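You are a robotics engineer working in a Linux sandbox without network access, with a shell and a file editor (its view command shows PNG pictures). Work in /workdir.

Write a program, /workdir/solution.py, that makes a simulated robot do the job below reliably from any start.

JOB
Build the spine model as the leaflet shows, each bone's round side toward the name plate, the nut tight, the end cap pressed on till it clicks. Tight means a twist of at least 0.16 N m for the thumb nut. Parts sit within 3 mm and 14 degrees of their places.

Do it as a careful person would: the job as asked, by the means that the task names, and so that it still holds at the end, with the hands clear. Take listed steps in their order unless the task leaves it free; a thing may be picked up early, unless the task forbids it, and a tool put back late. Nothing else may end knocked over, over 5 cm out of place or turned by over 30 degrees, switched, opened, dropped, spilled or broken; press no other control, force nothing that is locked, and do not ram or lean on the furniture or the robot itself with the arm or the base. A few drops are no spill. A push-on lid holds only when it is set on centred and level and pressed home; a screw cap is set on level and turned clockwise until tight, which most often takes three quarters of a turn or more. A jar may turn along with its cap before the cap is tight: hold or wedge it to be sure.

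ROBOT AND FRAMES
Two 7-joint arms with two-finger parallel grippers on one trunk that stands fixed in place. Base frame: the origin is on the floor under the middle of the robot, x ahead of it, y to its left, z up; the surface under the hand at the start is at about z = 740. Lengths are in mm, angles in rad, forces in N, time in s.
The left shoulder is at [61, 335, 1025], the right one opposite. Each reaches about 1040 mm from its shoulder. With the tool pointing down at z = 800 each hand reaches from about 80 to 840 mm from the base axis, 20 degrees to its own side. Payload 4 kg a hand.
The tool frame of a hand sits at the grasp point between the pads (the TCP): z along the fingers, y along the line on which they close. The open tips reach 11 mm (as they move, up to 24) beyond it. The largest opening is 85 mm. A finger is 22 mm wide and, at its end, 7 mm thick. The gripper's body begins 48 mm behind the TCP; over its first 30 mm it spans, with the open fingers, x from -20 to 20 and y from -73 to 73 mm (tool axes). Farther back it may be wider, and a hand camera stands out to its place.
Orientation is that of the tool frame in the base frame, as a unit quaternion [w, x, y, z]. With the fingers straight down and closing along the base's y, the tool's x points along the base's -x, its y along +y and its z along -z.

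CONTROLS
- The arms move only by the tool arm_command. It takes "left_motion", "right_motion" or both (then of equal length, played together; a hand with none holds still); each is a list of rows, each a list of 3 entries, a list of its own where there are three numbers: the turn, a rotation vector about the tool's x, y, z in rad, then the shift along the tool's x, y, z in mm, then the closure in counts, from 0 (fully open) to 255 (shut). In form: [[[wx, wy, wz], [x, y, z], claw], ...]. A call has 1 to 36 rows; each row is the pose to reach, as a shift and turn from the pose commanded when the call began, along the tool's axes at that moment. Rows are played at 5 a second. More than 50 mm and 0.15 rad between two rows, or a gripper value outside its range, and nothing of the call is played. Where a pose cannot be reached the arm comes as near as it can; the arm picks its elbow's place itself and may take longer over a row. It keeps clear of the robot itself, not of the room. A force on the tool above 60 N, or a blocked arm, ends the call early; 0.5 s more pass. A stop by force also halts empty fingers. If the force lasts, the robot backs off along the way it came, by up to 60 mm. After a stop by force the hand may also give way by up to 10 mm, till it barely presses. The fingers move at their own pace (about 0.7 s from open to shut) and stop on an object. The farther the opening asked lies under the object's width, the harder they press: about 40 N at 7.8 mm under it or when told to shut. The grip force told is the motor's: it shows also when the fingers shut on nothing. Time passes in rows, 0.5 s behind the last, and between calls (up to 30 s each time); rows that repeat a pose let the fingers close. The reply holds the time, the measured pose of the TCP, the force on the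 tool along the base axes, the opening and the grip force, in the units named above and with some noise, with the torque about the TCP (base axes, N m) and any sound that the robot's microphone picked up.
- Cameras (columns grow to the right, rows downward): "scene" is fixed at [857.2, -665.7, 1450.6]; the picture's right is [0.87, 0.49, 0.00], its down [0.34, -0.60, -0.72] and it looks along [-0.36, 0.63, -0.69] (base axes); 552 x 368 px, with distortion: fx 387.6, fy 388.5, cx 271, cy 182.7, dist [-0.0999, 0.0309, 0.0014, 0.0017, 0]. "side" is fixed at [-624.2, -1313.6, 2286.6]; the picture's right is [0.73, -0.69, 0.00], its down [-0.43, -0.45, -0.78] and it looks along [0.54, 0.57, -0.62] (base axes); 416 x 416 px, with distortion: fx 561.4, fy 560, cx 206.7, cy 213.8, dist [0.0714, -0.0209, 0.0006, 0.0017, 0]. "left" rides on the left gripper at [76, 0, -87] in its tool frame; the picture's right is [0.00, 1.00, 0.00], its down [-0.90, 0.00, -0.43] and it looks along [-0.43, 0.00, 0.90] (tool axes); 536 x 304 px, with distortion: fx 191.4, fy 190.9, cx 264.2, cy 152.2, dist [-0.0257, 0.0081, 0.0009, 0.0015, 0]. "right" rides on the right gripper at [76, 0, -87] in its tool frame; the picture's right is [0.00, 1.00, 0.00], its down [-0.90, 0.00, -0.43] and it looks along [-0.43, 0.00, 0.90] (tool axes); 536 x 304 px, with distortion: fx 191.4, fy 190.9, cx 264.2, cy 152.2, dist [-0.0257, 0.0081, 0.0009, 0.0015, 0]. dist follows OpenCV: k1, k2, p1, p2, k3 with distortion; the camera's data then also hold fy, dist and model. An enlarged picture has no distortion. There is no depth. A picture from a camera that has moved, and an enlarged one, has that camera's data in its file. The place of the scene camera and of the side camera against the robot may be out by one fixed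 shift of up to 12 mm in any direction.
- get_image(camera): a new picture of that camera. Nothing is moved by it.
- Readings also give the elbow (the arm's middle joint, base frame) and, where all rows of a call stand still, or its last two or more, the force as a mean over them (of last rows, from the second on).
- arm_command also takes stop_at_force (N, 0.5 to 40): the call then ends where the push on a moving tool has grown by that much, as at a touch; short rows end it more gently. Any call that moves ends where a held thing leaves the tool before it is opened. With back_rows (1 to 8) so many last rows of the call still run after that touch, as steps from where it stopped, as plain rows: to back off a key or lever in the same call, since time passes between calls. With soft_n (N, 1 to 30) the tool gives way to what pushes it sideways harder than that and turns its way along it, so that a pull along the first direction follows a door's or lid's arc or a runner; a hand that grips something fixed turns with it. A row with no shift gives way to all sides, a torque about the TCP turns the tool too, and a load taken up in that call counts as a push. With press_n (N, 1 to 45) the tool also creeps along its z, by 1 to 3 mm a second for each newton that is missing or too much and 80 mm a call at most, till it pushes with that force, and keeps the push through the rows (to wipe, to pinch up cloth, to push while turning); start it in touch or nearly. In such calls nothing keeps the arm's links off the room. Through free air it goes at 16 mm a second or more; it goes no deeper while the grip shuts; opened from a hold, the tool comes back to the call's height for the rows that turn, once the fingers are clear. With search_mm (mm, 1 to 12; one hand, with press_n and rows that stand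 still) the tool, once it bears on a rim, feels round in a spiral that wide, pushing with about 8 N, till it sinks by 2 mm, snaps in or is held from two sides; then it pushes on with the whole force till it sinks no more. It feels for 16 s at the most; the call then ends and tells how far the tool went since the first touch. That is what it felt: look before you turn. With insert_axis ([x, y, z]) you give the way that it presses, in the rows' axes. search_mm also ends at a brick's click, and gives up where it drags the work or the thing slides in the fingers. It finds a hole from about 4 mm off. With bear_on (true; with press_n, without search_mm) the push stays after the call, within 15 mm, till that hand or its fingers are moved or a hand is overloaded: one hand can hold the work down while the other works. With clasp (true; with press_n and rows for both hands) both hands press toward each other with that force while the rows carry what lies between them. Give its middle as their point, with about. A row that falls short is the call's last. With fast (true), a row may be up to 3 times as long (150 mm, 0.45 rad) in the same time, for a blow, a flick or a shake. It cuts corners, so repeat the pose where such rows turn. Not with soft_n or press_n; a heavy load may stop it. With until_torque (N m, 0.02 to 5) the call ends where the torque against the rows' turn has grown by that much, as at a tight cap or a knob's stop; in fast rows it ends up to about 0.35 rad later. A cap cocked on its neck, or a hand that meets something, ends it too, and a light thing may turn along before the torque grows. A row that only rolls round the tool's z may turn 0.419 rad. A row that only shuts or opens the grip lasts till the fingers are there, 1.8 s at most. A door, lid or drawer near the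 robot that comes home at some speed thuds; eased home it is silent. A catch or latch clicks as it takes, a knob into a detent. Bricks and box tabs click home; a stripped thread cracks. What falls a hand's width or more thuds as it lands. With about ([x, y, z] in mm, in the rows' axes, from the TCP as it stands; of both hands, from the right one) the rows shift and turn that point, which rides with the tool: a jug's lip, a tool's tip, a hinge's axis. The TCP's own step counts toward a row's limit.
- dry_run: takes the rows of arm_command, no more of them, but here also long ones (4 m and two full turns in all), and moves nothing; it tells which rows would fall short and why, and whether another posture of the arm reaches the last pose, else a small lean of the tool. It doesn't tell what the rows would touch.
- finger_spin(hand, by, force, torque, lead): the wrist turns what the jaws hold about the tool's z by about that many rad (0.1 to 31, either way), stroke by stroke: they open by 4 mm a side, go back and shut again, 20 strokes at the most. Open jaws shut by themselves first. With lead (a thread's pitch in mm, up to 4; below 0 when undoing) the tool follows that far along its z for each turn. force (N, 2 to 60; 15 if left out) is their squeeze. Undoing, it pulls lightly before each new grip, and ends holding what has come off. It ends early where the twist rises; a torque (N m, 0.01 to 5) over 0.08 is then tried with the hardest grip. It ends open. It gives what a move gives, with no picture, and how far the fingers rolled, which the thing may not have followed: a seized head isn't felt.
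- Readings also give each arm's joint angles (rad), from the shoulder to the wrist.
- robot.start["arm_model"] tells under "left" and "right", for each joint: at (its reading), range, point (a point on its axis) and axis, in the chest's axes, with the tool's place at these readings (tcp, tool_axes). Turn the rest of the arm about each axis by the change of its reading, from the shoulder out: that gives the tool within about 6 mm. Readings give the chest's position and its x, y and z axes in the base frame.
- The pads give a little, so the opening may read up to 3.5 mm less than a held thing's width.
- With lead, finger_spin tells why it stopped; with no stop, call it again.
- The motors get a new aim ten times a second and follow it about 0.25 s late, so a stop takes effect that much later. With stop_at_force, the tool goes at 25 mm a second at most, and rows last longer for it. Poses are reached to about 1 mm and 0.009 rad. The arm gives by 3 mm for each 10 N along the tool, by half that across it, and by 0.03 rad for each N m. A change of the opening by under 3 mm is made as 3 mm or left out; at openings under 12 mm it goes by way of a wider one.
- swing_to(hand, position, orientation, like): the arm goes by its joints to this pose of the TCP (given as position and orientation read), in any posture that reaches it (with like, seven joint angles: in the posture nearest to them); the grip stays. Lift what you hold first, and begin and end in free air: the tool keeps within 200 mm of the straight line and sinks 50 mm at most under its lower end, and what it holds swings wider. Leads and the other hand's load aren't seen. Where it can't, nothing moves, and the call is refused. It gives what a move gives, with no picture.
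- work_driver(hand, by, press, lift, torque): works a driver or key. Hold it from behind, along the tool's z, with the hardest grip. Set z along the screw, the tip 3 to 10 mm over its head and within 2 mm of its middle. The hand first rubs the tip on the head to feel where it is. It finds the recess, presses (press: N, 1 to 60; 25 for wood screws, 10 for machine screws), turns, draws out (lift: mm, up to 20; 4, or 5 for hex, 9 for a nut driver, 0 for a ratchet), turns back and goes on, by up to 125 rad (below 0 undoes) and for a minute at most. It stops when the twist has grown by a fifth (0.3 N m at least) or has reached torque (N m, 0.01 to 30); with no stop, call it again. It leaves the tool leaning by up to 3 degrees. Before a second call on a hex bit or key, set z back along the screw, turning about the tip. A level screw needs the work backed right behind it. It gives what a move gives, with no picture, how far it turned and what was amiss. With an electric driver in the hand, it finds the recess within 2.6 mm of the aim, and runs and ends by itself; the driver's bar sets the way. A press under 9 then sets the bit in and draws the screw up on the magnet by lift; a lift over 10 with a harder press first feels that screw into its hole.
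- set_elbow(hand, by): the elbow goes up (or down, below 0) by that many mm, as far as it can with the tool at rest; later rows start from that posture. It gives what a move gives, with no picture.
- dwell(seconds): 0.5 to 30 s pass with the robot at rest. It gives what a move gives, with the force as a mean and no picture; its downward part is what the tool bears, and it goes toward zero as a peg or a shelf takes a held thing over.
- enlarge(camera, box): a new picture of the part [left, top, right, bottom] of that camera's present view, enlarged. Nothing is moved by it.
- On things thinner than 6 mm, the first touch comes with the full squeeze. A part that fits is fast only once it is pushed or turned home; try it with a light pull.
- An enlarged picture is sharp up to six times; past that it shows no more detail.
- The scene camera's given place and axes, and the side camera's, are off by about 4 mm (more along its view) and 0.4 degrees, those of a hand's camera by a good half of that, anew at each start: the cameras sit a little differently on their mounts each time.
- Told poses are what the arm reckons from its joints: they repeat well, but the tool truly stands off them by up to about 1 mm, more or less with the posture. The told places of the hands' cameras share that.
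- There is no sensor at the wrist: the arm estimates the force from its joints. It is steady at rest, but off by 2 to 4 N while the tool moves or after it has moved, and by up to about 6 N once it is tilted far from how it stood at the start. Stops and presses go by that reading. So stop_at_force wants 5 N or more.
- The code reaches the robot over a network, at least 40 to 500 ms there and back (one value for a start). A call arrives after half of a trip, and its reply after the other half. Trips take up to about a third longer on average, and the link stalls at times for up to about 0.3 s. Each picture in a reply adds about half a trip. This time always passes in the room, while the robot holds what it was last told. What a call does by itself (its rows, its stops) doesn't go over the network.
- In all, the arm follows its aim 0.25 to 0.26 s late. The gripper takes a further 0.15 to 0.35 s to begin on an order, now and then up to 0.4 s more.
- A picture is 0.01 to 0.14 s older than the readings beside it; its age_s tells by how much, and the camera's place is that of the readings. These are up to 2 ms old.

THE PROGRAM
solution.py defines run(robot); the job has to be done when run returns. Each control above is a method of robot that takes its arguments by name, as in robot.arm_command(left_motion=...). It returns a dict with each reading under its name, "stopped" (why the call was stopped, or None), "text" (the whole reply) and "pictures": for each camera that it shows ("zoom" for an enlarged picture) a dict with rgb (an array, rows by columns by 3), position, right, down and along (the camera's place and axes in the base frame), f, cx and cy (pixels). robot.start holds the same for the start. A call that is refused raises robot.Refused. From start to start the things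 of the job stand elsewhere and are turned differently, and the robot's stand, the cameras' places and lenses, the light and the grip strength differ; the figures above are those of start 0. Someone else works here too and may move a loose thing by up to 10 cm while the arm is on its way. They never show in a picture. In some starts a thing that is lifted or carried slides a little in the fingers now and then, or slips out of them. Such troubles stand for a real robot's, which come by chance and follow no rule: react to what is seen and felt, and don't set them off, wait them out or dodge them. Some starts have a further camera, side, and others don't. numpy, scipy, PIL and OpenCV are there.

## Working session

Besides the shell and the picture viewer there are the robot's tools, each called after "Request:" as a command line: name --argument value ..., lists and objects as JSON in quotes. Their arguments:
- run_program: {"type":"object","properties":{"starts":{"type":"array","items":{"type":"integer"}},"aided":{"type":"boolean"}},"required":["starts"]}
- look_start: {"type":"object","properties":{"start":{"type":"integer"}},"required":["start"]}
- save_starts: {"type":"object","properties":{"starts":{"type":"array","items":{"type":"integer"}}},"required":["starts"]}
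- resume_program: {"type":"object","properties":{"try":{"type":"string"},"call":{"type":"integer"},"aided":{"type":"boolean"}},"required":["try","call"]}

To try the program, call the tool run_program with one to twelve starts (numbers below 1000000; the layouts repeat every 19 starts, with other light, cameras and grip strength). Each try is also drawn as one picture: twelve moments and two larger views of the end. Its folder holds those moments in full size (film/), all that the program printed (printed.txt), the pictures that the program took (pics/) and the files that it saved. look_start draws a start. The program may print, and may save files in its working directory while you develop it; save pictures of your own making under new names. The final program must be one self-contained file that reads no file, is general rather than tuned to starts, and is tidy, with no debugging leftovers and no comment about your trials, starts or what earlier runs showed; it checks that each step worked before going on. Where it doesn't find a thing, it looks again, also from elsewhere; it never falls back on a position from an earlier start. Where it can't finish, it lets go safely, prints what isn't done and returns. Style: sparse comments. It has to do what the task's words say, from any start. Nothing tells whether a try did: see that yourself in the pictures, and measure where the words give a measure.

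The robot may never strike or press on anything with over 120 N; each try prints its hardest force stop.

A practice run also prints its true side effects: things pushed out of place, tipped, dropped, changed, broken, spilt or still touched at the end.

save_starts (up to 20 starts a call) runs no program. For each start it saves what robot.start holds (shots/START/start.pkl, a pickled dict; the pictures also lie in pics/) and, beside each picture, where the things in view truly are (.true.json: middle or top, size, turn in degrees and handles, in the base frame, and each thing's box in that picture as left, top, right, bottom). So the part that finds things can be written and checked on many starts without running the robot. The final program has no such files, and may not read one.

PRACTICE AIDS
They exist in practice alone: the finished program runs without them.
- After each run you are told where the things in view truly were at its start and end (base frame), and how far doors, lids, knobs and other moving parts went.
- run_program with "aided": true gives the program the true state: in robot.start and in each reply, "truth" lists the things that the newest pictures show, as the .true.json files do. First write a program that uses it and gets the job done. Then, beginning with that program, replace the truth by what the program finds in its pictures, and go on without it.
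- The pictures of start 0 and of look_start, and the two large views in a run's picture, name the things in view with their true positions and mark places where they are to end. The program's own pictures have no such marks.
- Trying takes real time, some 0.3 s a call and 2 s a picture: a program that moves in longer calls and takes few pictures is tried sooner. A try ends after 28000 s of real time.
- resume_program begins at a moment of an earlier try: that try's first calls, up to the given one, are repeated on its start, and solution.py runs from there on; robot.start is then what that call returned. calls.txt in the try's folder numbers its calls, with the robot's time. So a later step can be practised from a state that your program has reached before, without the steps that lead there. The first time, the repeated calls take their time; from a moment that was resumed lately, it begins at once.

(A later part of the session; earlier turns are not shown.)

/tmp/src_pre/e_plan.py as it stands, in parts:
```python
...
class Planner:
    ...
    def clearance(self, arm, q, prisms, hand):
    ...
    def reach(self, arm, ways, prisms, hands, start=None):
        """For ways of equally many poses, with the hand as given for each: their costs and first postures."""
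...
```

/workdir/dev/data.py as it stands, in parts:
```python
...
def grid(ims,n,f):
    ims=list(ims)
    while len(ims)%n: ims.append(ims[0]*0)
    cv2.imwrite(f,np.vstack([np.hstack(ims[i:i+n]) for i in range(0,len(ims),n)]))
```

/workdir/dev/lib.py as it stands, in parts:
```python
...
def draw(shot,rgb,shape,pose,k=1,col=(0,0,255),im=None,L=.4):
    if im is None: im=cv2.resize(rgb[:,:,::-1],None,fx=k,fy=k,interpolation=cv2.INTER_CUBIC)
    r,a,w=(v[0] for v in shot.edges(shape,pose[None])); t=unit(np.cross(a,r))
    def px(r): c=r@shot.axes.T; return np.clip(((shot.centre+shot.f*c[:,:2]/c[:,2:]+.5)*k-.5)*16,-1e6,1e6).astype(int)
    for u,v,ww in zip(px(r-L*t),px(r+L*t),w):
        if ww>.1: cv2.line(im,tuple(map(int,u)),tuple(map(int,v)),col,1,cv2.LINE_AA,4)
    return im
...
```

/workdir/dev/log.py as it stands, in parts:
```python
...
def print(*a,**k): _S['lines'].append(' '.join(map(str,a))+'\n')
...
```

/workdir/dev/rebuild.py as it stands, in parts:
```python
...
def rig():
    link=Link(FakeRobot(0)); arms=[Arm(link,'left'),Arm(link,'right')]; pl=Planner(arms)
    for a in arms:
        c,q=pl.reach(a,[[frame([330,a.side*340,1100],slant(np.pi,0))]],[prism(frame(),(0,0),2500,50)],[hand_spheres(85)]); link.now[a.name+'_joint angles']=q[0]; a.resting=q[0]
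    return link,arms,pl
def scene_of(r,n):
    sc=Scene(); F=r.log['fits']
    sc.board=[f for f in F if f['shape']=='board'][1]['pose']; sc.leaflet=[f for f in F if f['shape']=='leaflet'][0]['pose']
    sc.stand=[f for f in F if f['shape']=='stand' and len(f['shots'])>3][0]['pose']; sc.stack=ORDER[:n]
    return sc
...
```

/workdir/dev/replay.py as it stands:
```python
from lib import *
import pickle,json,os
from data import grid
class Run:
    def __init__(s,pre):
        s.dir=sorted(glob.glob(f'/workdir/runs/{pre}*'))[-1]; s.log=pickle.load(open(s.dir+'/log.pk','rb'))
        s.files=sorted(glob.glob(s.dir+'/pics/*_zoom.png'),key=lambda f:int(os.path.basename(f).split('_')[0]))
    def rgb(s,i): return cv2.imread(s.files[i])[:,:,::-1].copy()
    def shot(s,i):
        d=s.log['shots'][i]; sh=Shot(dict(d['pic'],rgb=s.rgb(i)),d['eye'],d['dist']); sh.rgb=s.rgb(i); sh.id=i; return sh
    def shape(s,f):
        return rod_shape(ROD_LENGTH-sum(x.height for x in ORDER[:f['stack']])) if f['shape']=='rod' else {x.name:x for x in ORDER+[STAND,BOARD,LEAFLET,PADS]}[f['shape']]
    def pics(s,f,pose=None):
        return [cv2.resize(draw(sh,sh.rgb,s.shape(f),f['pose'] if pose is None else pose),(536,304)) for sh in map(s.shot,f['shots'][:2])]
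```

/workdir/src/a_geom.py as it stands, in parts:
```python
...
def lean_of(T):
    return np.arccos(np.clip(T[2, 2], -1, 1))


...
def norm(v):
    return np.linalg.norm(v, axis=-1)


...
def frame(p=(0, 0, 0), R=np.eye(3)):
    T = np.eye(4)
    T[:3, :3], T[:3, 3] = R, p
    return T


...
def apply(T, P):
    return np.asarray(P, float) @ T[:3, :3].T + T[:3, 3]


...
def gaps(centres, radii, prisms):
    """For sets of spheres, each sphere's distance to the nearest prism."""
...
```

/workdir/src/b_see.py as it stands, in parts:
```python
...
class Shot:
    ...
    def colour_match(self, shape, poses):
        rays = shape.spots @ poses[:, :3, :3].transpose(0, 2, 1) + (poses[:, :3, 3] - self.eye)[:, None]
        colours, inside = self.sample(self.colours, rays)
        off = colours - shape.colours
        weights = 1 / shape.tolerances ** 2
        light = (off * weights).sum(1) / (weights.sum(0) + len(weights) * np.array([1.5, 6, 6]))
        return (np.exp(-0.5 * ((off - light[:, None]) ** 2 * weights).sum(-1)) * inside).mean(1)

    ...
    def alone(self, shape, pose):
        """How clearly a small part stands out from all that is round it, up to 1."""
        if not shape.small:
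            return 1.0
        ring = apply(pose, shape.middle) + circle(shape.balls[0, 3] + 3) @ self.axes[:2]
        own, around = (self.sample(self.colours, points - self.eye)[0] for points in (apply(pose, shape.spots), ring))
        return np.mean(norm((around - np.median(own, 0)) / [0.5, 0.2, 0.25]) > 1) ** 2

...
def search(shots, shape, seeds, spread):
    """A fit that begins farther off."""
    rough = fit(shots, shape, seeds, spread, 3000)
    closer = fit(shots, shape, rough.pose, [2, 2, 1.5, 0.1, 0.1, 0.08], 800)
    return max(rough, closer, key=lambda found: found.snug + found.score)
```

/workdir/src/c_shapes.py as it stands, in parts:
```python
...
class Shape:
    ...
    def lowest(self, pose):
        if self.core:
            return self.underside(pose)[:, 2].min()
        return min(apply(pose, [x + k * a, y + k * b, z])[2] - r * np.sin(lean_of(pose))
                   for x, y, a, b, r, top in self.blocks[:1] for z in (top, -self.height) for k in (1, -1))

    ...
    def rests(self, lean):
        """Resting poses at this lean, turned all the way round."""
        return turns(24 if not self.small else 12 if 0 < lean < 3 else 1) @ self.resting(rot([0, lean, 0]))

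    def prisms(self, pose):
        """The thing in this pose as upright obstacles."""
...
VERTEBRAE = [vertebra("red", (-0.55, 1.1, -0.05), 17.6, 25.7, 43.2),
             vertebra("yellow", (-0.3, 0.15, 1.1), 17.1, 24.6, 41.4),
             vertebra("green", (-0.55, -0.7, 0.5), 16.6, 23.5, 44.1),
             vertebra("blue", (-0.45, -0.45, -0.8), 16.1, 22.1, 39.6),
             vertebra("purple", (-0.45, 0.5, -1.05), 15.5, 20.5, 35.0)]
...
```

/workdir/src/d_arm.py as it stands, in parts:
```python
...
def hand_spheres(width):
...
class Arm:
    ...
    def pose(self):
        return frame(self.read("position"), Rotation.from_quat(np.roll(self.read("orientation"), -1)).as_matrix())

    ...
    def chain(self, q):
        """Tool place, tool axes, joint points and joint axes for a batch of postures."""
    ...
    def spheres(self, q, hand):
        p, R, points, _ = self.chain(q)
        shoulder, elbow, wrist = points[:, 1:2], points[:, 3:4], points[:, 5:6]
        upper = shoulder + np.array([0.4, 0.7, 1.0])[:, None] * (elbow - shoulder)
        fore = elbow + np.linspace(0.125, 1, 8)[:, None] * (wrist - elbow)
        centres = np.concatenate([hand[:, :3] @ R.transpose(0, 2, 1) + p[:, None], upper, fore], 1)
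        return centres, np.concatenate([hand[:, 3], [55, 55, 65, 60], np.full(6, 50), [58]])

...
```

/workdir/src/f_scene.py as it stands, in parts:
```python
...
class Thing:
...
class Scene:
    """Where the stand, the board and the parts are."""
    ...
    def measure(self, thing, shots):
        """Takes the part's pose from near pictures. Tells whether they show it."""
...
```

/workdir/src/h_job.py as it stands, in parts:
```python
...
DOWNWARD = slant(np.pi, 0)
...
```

View /workdir/pics/p.png

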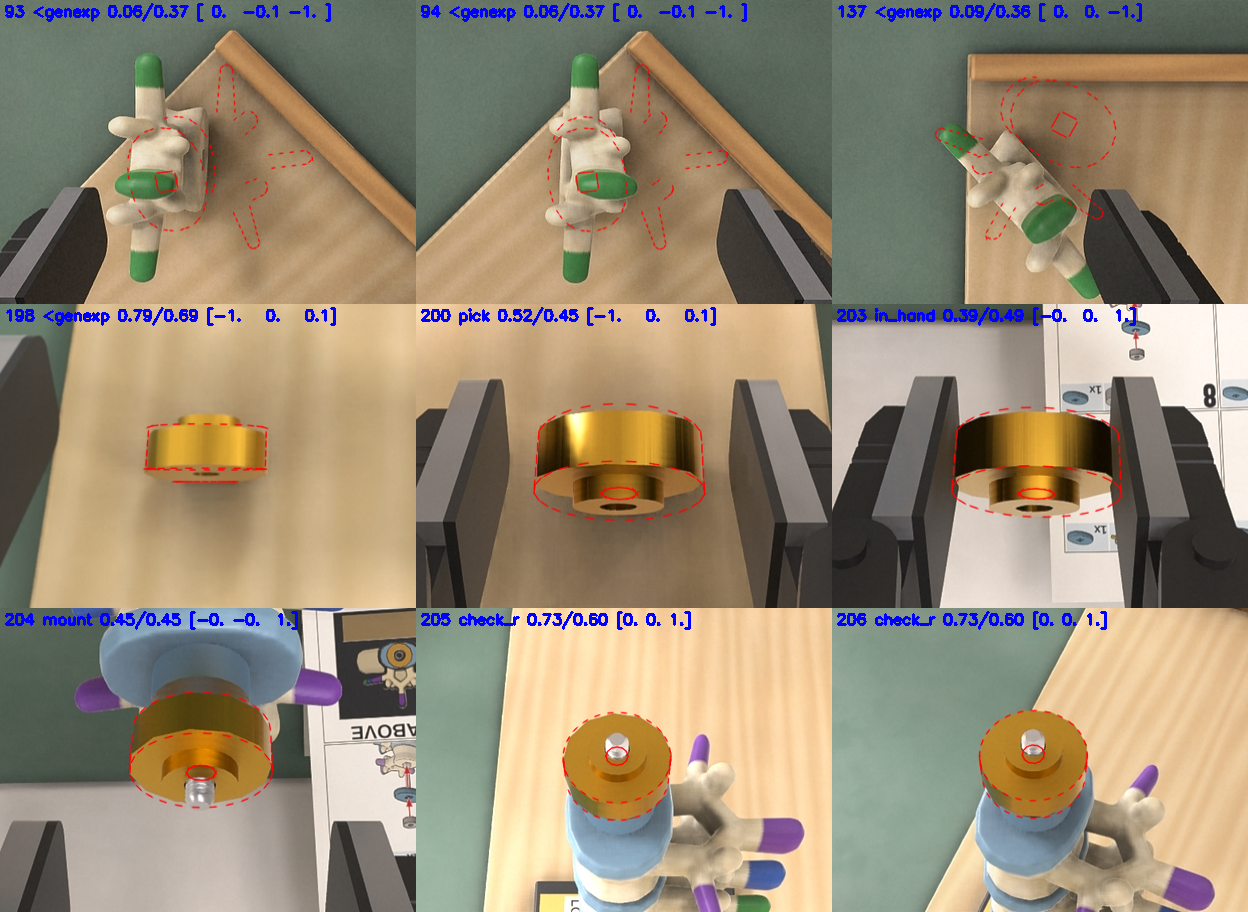

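```bash
cd /workdir && export OMP_NUM_THREADS=1 OPENBLAS_NUM_THREADS=1; dev/py - <<'E'
from rebuild import *
r=Run('038_start109'); link,arms,pl=rig(); L,R=arms; sc=scene_of(r,0); P=sc.prisms()
C={n:(a,o) for n,name,a,o in r.log['calls']}
def info(q,qr):
    c,ra=L.spheres(np.array(q)[None],hand_spheres(30)); o,ro=R.spheres(np.array(qr)[None],hand_spheres(85))
    d=norm(c[0][:,None]-o[0])-ra[:,None]-ro; i,j=np.unravel_index(d.argmin(),d.shape)
    g=np.array([gaps(c[0],ra,[p]) for p in P]); k,m=np.unravel_index(g.argmin(),g.shape)
    return f'arm {d.min():.0f} ({i},{j}) room {g.min():.0f} ({k},{m}) tcp {L.chain(q)[0][0].round()} q {np.round(q,2)}'
qr=C[78][1]['right_joint angles']
for n in (77,78,80,81,82):
    print(n,info(C[n][1]['left_joint angles'],qr)); print('    like',np.round(C[n][0].get('like',[0]),2))
print(L.low,L.high)
for e in r.log['events']:
    if e[0]=='refused': print(np.round(e[2]['like'],2),np.round(e[2]['position']),e[4][:80])
a,b=np.array(C[78][1]['left_joint angles']),np.array(C[80][0]['like'])
for s in np.linspace(0,1,6): print(info(a+s*(b-a),qr))
E
python3 -c "
import cv2,numpy as np
a=cv2.imread('/workdir/runs/038_start109/film/03_154s.png');print(a.shape);cv2.imwrite('/workdir/pics/p.png',a)"
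```

```text
77 arm 23 (49,0) room 35 (0,41) tcp [ 646. -287.  860.] q [ 1.35  1.42  1.09  0.68 -0.15  0.8  -1.23]
    like [0]
78 arm 77 (48,2) room 47 (0,41) tcp [ 530. -559.  863.] q [ 1.31  1.56  0.89  0.37  0.16  0.17 -1.35]
    like [ 1.3   1.55  0.85  0.37  0.21  0.17 -1.37]
80 arm 119 (47,0) room 72 (11,30) tcp [ 630. -504.  856.] q [ 1.1   1.52  0.63  0.47  0.53 -0.14 -1.3 ]
    like [ 1.08  1.35  0.71  0.49  0.63 -0.21 -1.45]
81 arm 104 (48,0) room 67 (9,50) tcp [ 608. -501.  919.] q [ 1.14  1.4   0.74  0.67  0.58 -0.42 -1.26]
    like [ 1.2   1.03  0.89  0.93  0.61 -0.74 -1.21]
82 arm 79 (48,18) room 98 (9,50) tcp [ 587. -513. 1105.] q [ 1.04  1.18  0.52  0.57  1.15 -0.45 -1.7 ]
    like [ 1.05  1.18  0.55  0.58  1.13 -0.46 -1.69]
[-3.05433 -2.19911 -3.05433  0.03491 -3.05433 -2.04204 -3.05433] [3.05433 2.19911 3.05433 2.53073 3.05433 2.04204 3.05433]
[ 0.86  1.14  0.53  0.6   1.11 -0.59 -1.55] [ 697. -412. 1138.] it found no way there; nothing moved
[ 0.33  0.66 -0.62  1.24 -0.51  0.62  1.11] [ 503. -259. 1128.] it found no way there; nothing moved
[-0.16  0.6  -0.77  1.48 -0.92  0.43  1.57] [ 644.   71. 1153.] it found no way there; nothing moved
[ 0.29  0.49 -0.66  1.36 -1.57 -0.37  1.99] [ 674. -135. 1263.] it found no way there; nothing moved
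[ 0.29  0.49 -0.66  1.36 -1.57 -0.37  1.99] [ 674. -135. 1263.] it found no way there; nothing moved
[ 0.57  0.7  -0.49  1.21 -1.61 -0.48  2.04] [ 677. -227. 1149.] it found no way there; nothing moved
[ 0.57  0.7  -0.49  1.21 -1.61 -0.48  2.04] [ 677. -227. 1149.] it found no way there; nothing moved
[ 0.66  0.69  0.19  1.83 -2.42 -0.26  1.86] [605. 111. 829.] it found no way there; nothing moved
arm 77 (48,2) room 47 (0,41) tcp [ 530. -559.  863.] q [ 1.31  1.56  0.89  0.37  0.16  0.17 -1.35]
arm 57 (48,2) room 60 (0,41) tcp [ 560. -552.  902.] q [ 1.26  1.51  0.85  0.4   0.25  0.09 -1.37]
arm 44 (48,0) room 73 (0,41) tcp [ 588. -543.  939.] q [ 1.22  1.47  0.82  0.42  0.35  0.02 -1.39]
arm 44 (48,0) room 85 (0,41) tcp [ 612. -532.  973.] q [ 1.17  1.43  0.78  0.44  0.44 -0.06 -1.41]
arm 57 (48,0) room 98 (0,41) tcp [ 633. -519. 1004.] q [ 1.13  1.39  0.74  0.46  0.54 -0.13 -1.43]
arm 77 (48,16) room 78 (9,50) tcp [ 651. -504. 1033.] q [ 1.08  1.35  0.71  0.49  0.63 -0.21 -1.45]
(400, 640, 3)
```

View /workdir/pics/p.png

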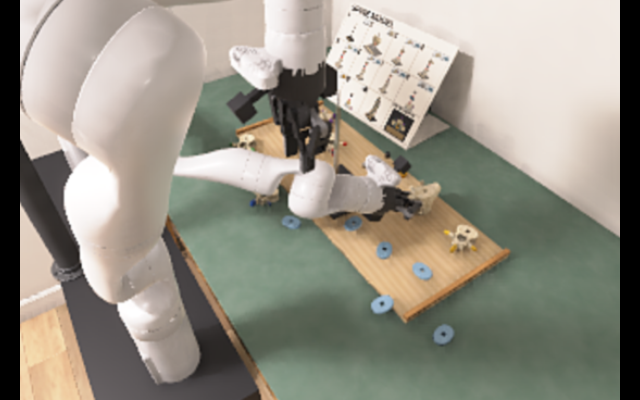

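```bash
cd /workdir && export OMP_NUM_THREADS=1 OPENBLAS_NUM_THREADS=1; dev/py - <<'E'
from rebuild import *
r=Run('038_start109'); link,arms,pl=rig(); sc=scene_of(r,0)
for P in (Scene().prisms(),sc.prisms()):
  for p in ([330,340,1105],[300,400,1200],[260,420,1200],[280,380,1250],[260,460,1220]):
    for a in arms:
        c,q=pl.reach(a,[[frame([p[0],p[1]*a.side,p[2]],DOWNWARD)]],P,[hand_spheres(85)])
        print(p,a.name,c.round(2),q[0].round(1),a.chain(q[0])[2][0,3].round(),pl.clearance(a,q,P,hand_spheres(85)).round(),end=' | ')
    print()
E
sed -n '/PICK thumb nut/,$p' runs/038_start104/log.txt | grep -vE "spin|STOP|check_ro" | cut -c1-130 | sed -n 10,50p
```

```text
[330, 340, 1105] left [2.84] [ 1.2 -0.3  0.9  1.8  0.2  1.5  2.9] [  28.  426. 1433.] [44.] | [330, 340, 1105] right [0.43] [-1.7  0.3 -2.   1.7  0.3  1.5  2.8] [  33. -443. 1429.] [44.] | 
[300, 400, 1200] left [3.79] [-1.  -0.2 -0.6  1.5 -0.1  1.8 -2.7] [  19.  277. 1440.] [101.] | [300, 400, 1200] right [0.94] [-1.8  0.4 -2.1  1.5  0.4  1.9  2.9] [  12. -483. 1414.] [139.] | 
[260, 420, 1200] left [3.74] [-1.2 -0.2 -0.5  1.5 -0.1  1.8 -2.5] [  20.  232. 1432.] [81.] | [260, 420, 1200] right [1.24] [-1.9  0.5 -2.3  1.5  0.4  1.9  2.9] [ -19. -510. 1397.] [139.] | 
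[280, 380, 1250] left [4.74] [-0.2 -0.2  0.   1.3  0.   2.  -2.9] [  -5.  322. 1440.] [121.] | [280, 380, 1250] right [4.94] [-0.2 -0.2  0.   1.3  0.   2.  -2.9] [  -5. -322. 1440.] [189.] | 
[260, 460, 1220] left [3.87] [-1.3 -0.2 -0.5  1.4 -0.1  1.9 -2.4] [  35.  259. 1439.] [41.] | [260, 460, 1220] right [4.07] [-1.3 -0.2 -0.5  1.4 -0.1  1.9 -2.4] [  35. -260. 1439.] [135.] | 
[330, 340, 1105] left [2.84] [ 1.2 -0.3  0.9  1.8  0.2  1.5  2.9] [  28.  426. 1433.] [76.] | [330, 340, 1105] right [0.43] [-1.7  0.3 -2.   1.7  0.3  1.5  2.8] [  33. -443. 1429.] [158.] | 
[300, 400, 1200] left [3.79] [-1.  -0.2 -0.6  1.5 -0.1  1.8 -2.7] [  19.  277. 1440.] [103.] | [300, 400, 1200] right [0.94] [-1.8  0.4 -2.1  1.5  0.4  1.9  2.9] [  12. -483. 1414.] [203.] | 
[260, 420, 1200] left [3.74] [-1.2 -0.2 -0.5  1.5 -0.1  1.8 -2.5] [  20.  232. 1432.] [83.] | [260, 420, 1200] right [1.24] [-1.9  0.5 -2.3  1.5  0.4  1.9  2.9] [ -19. -510. 1397.] [173.] | 
[280, 380, 1250] left [4.74] [-0.2 -0.2  0.   1.3  0.   2.  -2.9] [  -5.  322. 1440.] [123.] | [280, 380, 1250] right [4.94] [-0.2 -0.2  0.   1.3  0.   2.  -2.9] [  -5. -322. 1440.] [195.] | 
[260, 460, 1220] left [3.87] [-1.3 -0.2 -0.5  1.4 -0.1  1.9 -2.4] [  35.  259. 1439.] [43.] | [260, 460, 1220] right [4.07] [-1.3 -0.2 -0.5  1.4 -0.1  1.9 -2.4] [  35. -260. 1439.] [135.] | 
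[995|536]   measure thumb  0.67/0.60 d (-0.1 0.7 0.7) (0 0 0) # 125
[1007|544]   measure end ca 0.52/0.63 d (0.2 -0.1 0) (0 0 0) # 127
[1007|544]   measured False end ca (770.3 12.3 746.5) (-0.99 -0.08 0.07) 0.29 # 127
Trouble: the end cap is not where it was seen.
[1053|583] SURVEY #149 stand (552.1 -33.1 763) (1.4) end(770 12)L86
[1072|591]   measure end ca 0.50/0.59 d (1.9 0.6 0) (0 0 1) # 149
[1072|591]   measured False end ca (770 12.4 746.3) (-1 -0.04 0.07) 0.26 # 149
Trouble: the end cap is not where it was seen.
[1124|631] SURVEY #171 stand (552.3 -32 763) (0.9) end(534 -8)L91
Trouble: no hand can take the end cap from where it lies.
Trouble: no hand can take the end cap from where it lies.
Trouble: no hand can take the end cap from where it lies.
[1164|668] SURVEY #191 stand (552.1 -34.9 763) (-0.1) end(503 45)L124
[1179|675]   measure end ca 0.45/0.54 d (-0.7 -8.2 0) (0 0 0) # 191
[1179|675]   measured False end ca (502.6 44.9 771.9) (-0.82 0.01 -0.57) 0.18 # 191
Trouble: the end cap is not where it was seen.
[1236|716] SURVEY #213 stand (553.3 -33.3 763) (0.7) end(608 -22)L127
Trouble: no hand can take the end cap from where it lies.
Trouble: no hand can take the end cap from where it lies.
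Trouble: no hand can take the end cap from where it lies.
[1270|751] SURVEY #233 stand (552.3 -32.4 763) (1.3) end(773 16)L87
[1289|759]   measure end ca 0.52/0.72 d (0.1 0.1 0) (0 0 0) # 233
[1289|759]   measured True end ca (772.5 14.6 747) (-1 -0.03 0) 0.52 # 233
[1289|759] PICK end cap left pitch 105 w 14 at (772.5 14.6 747) lean 90 ASIDE
[1303|764]   pick end ca 0.44/0.80 d (-0.3 -0.5 0) (0 0 0) # 235
[1307|766]   held 14.0 20.9
[1333|781]   measure end ca 0.46/0.59 d (-0.1 0.2 0) (0 0 0) # 236
[1333|781]   measured True end ca (690.3 82.2 756) (-1 -0.02 0) 0.46 # 236
[1333|781] PICK end cap left pitch 38 w 14 at (690.3 82.2 756) lean 90 
[1357|789]   pick end ca 0.52/0.77 d (-0.2 0.3 0) (0 0 0) # 238
[1360|791]   held 13.5 14.4
[1368|797]   find_rod thumb  0.56/0.62 d (-0.1 -1 0.5) (0 0 0) # 239
[1368|798]   in_hand end ca 0.59/0.77 d (0.8 0 0.3) (0 0 0) # 241
[1368|798]   in_hand end ca 0.58/0.76 d (0.9 -0.1 0.3) (0 -1 0) # 241
[1373|802]   lowered True (-0.2 0.2 -0.6) F (-2.3 2.9 4.4) w 13.5 rod (552.2 -33.5)
[1377|806]   mount end ca 0.61/0.70 d (-0.3 -0.1 -0.9) (0 0 0) # 242
[1393|813] pressed 15 (552.9 -33.7 1067.5) (0.1 3.4 15)
[1393|814] HEARD snap
[1395|814] pressed 25 (552.4 -33.9 1066.2) (0.6 1.1 24.6)
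```

```bash
cd /workdir && export OMP_NUM_THREADS=1 OPENBLAS_NUM_THREADS=1; cat > dev/t34.py <<'E'
from rebuild import *
import sys
ims=[]
for a in sys.argv[1:]:
    run,i=a.split(':'); i=int(i); r=Run(run); sc=scene_of(r,0)
    f=max([f for f in r.log['fits'] if i in f['shots']],key=lambda f:f['score']); t=Thing(r.shape(f),f['pose']); sh=[r.shot(k) for k in f['shots']]
    G=[]; g=sc.grounded; sc.grounded=lambda *a:G.append(g(*a)) or G[-1]
    ok=sc.measure(t,sh); p=G[-1].pose
    im=draw(sh[0],sh[0].rgb,t.shape,p,L=.8); im=cv2.resize(im,(536,304))[20:-20,130:-130].copy()
    cv2.putText(im,f"{i} {t.shape.name[:3]} {ok} {np.degrees(lean_of(p)):.0f}",(4,16),0,.5,(255,0,0),2)
    cv2.putText(im,f"{G[-1].score:.2f}/{G[-1].snug:.2f} a{max(s.alone(t.shape,p) for s in sh):.2f} c{np.mean([s.colour_match(t.shape,p[None])[0] for s in sh]):.2f}",(4,36),0,.5,(255,0,0),2); ims.append(im)
grid(ims,5,'pics/p.png')
E
dev/py dev/t34.py 038_start104:{127,149,191,233,236} 031_start60:{182,184,272,296,362} 031_start67:{309,311,313,211,402} 036_start8:{149,152,155,178,200}
```

```text
(no output)
```

View /workdir/pics/p.png

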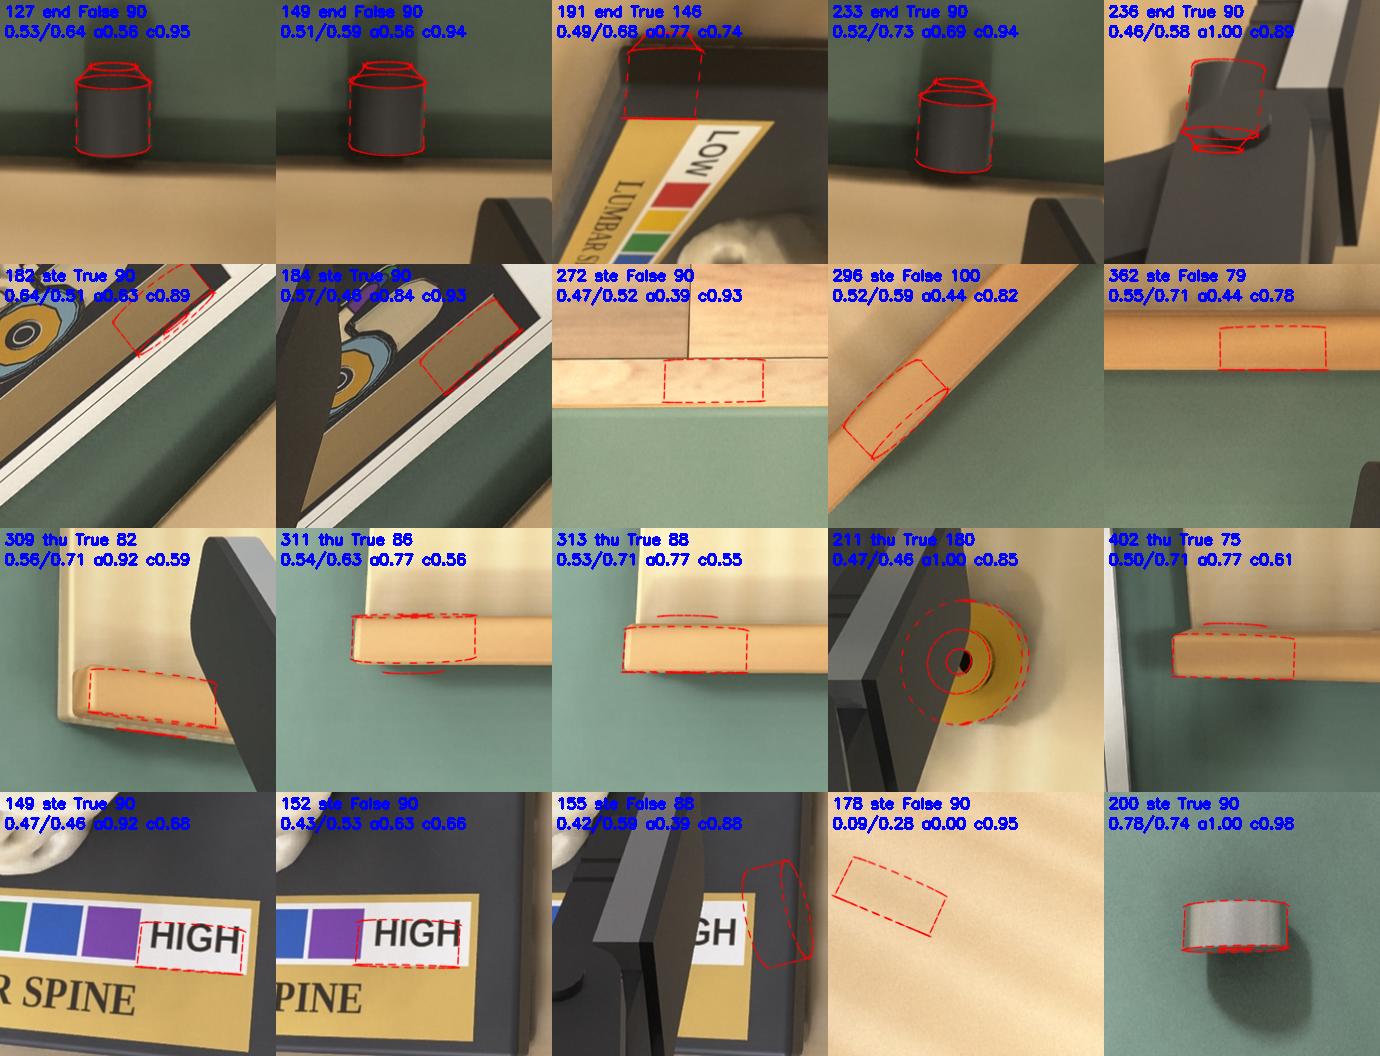

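```bash
cd /workdir && export OMP_NUM_THREADS=1 OPENBLAS_NUM_THREADS=1; cat > dev/t35.py <<'E'
from rebuild import *
r=Run('038_start106'); sc=scene_of(r,6); s=VERTEBRAE[2]; ims=[]
seed=frame([481,330,749])@s.rests(-np.pi/2)
for ids in [(93,94),(137,138),(181,182)]:
    sh=[r.shot(i) for i in ids]; f=search(sh,s,seed,[8,8,2,.1,.1,.12]); print(round(f.score,2),round(f.snug,2),apply(f.pose,s.middle).round(1),f.pose[2,:3].round(2),round(s.lowest(f.pose),1))
    for x in sh: ims.append(draw(x,x.rgb,s,f.pose,k=1.5,L=.6)[:,150:-150])
grid(ims,3,'pics/p.png')
E
dev/py dev/t35.py; cat dev/t28.py; cat dev/drop.py
```

```text
0.24 0.6 [480.8 330.8 789.8] [ 1.   -0.02  0.01] 750.1
0.32 0.58 [480.9 330.2 787.2] [ 1.   -0.08 -0.03] 747.2
0.29 0.55 [480.4 329.8 787.8] [ 1.   -0.09 -0.01] 748.1
from rebuild import *
import time
link,arms,pl=rig(); r=Run('035_start67')
for shape,n,leans in((SACRUM,0,(75,-93)),(COLLAR,12,(90,)),(NUT,13,(90,180)),(CAP,14,(90,180))):
  sc=scene_of(r,n); ch=Chooser(pl,sc)
  for lean in leans:
    out=[]
    for k in range(6):
        while 1:
            p=RANDOM.uniform([330,-450,0],[790,200,0]); p[2]=sc.level(p,shape.radius)[0]
            if p[2]<760: break
        t=Thing(shape,frame(p,yawed(RANDOM.uniform(0,7)))@shape.resting(rot([0,np.radians(lean),0]))); sc.loose=[t]; t0=time.time()
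        try: pn=ch.choose([t],arms); o='rod' if pn.aside is None else f'{np.degrees(lean_of(pn.aside)):.0f}'+f'/{np.degrees(np.arcsin(pn.aside[2,1])):.0f}'*(shape is SACRUM)+f'+{shape.lowest(pn.aside)-sc.level(pn.aside[:3,3])[0]:.0f}'
        except Beyond: o=f'BEYOND{p[:2].round()}'
        out.append(f'{o}({time.time()-t0:.0f}s)')
    print(shape.name,lean,*out,flush=True)


# ---- drop experiment
def truth_pose(t,s):
    R=yawed(np.radians(t['yaw']+90)); off=9 if s is SACRUM else 24 if s in VERTEBRAE else 0
    return frame(np.array([*t['centre'][:2],t['foot_top_z'][0]+s.height])-off*R[:,0],R)
def _run(robot):
    job=Job(robot); sc=job.scene
    for arm in job.arms:
        arm.move(shifted(arm.pose, max(0, SURVEY_Z - arm.pose[2, 3]) * UP)); arm.resting = arm.joints
    job.survey()
    live=[t for t in sc.loose if t.shape in [SACRUM,*VERTEBRAE,NUT,CAP]]; res={}; odd=[]
    for k in range(44):
        if not live: break
        t=live[0]; live=live[1:]
        try:
            gs=[g for g in grips(t.shape,t.pose) if -g.tool[2,2]<.9 and g.tool[2,0]>0] 
            plan=job.chooser.pickings(t,t.pose,gs,job.arms)[0]; arm=plan.arm
            job.pick(plan)
            far=Thing(t.shape,shifted(t.pose,[500-t.pose[0,3],0,0])); spots=sc.free_spots(far)[:3]; h=RANDOM.choice([80,150,230,300])
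            c,q,T=min(((c[0],q[0],T) for s in spots for turn in turns(6) for T in [frame([*s[:2],arm.pose[2,3]-60+h],turn[:3,:3]@arm.pose[:3,:3])] for c,q in [job.planner.reach(arm,[[T]],sc.prisms(),[arm.hand])]),key=lambda x:x[0])
            job.travel(arm,q,T)
            v=RANDOM.normal(size=3)*[8,8,0]
            arm.claw=claw_for(min(85,plan.grip.width+25)); job.held=None; arm.load=arm.load[:0]
            arm.move(shifted(T,v*4),norm(v)+.1,rest=6)
            job.rest(arm)
        except (Trouble,IndexError,ValueError) as e:
            _say('exp trouble',t.shape.name,e); h=0
            if job.held: job.let_go()
        tr=[x for c in('scene','left','right') for x in robot.get_image(camera=c)['truth'] if t.shape.name in x['name']][:1]
        if t in sc.loose: sc.loose.remove(t)
        if not tr: res.setdefault(t.shape.name[:3],[]).append(f'{h}:lost'); continue
        x=tr[0]; res.setdefault(t.shape.name[:3],[]).append(f"{h}:{x['tilt']}")
        t.pose=truth_pose(x,t.shape); sc.loose.append(t)
        if x['tilt']<8 and h: live.append(t)
        elif x['tilt']>25:
            c=np.array(x['centre']); t.pose=frame(c+30*UP); odd.append((t,x))
    _print(res)
    _LOG['odd']=[]
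    for t,x in odd:
        c=np.array(x['centre']); ids=[]
        for az,tilt in ((None,.15),(0,.6),(1.6,.6),(-1.6,.6)):
            ways=[[frame(c,slant(a,tilt))@frame([-35,0,-85])] for a in (np.arange(8)*.785 if az is None else (az,az+.4,az-.4))]
            try:
                arm,way=job.enter([(a,ways,0) for a in job.arms],OPEN); ids.append(arm.look(c,2*t.shape.radius+45).id)
            except Trouble: pass
        _LOG['odd'].append((x,ids)); _print(x['name'][:6],x['centre'],x['size'],x['yaw'],x['tilt'],ids)
    job.survey()
    _LOG['final']=[x for c in('scene','left','right') for x in robot.get_image(camera=c)['truth']]
```

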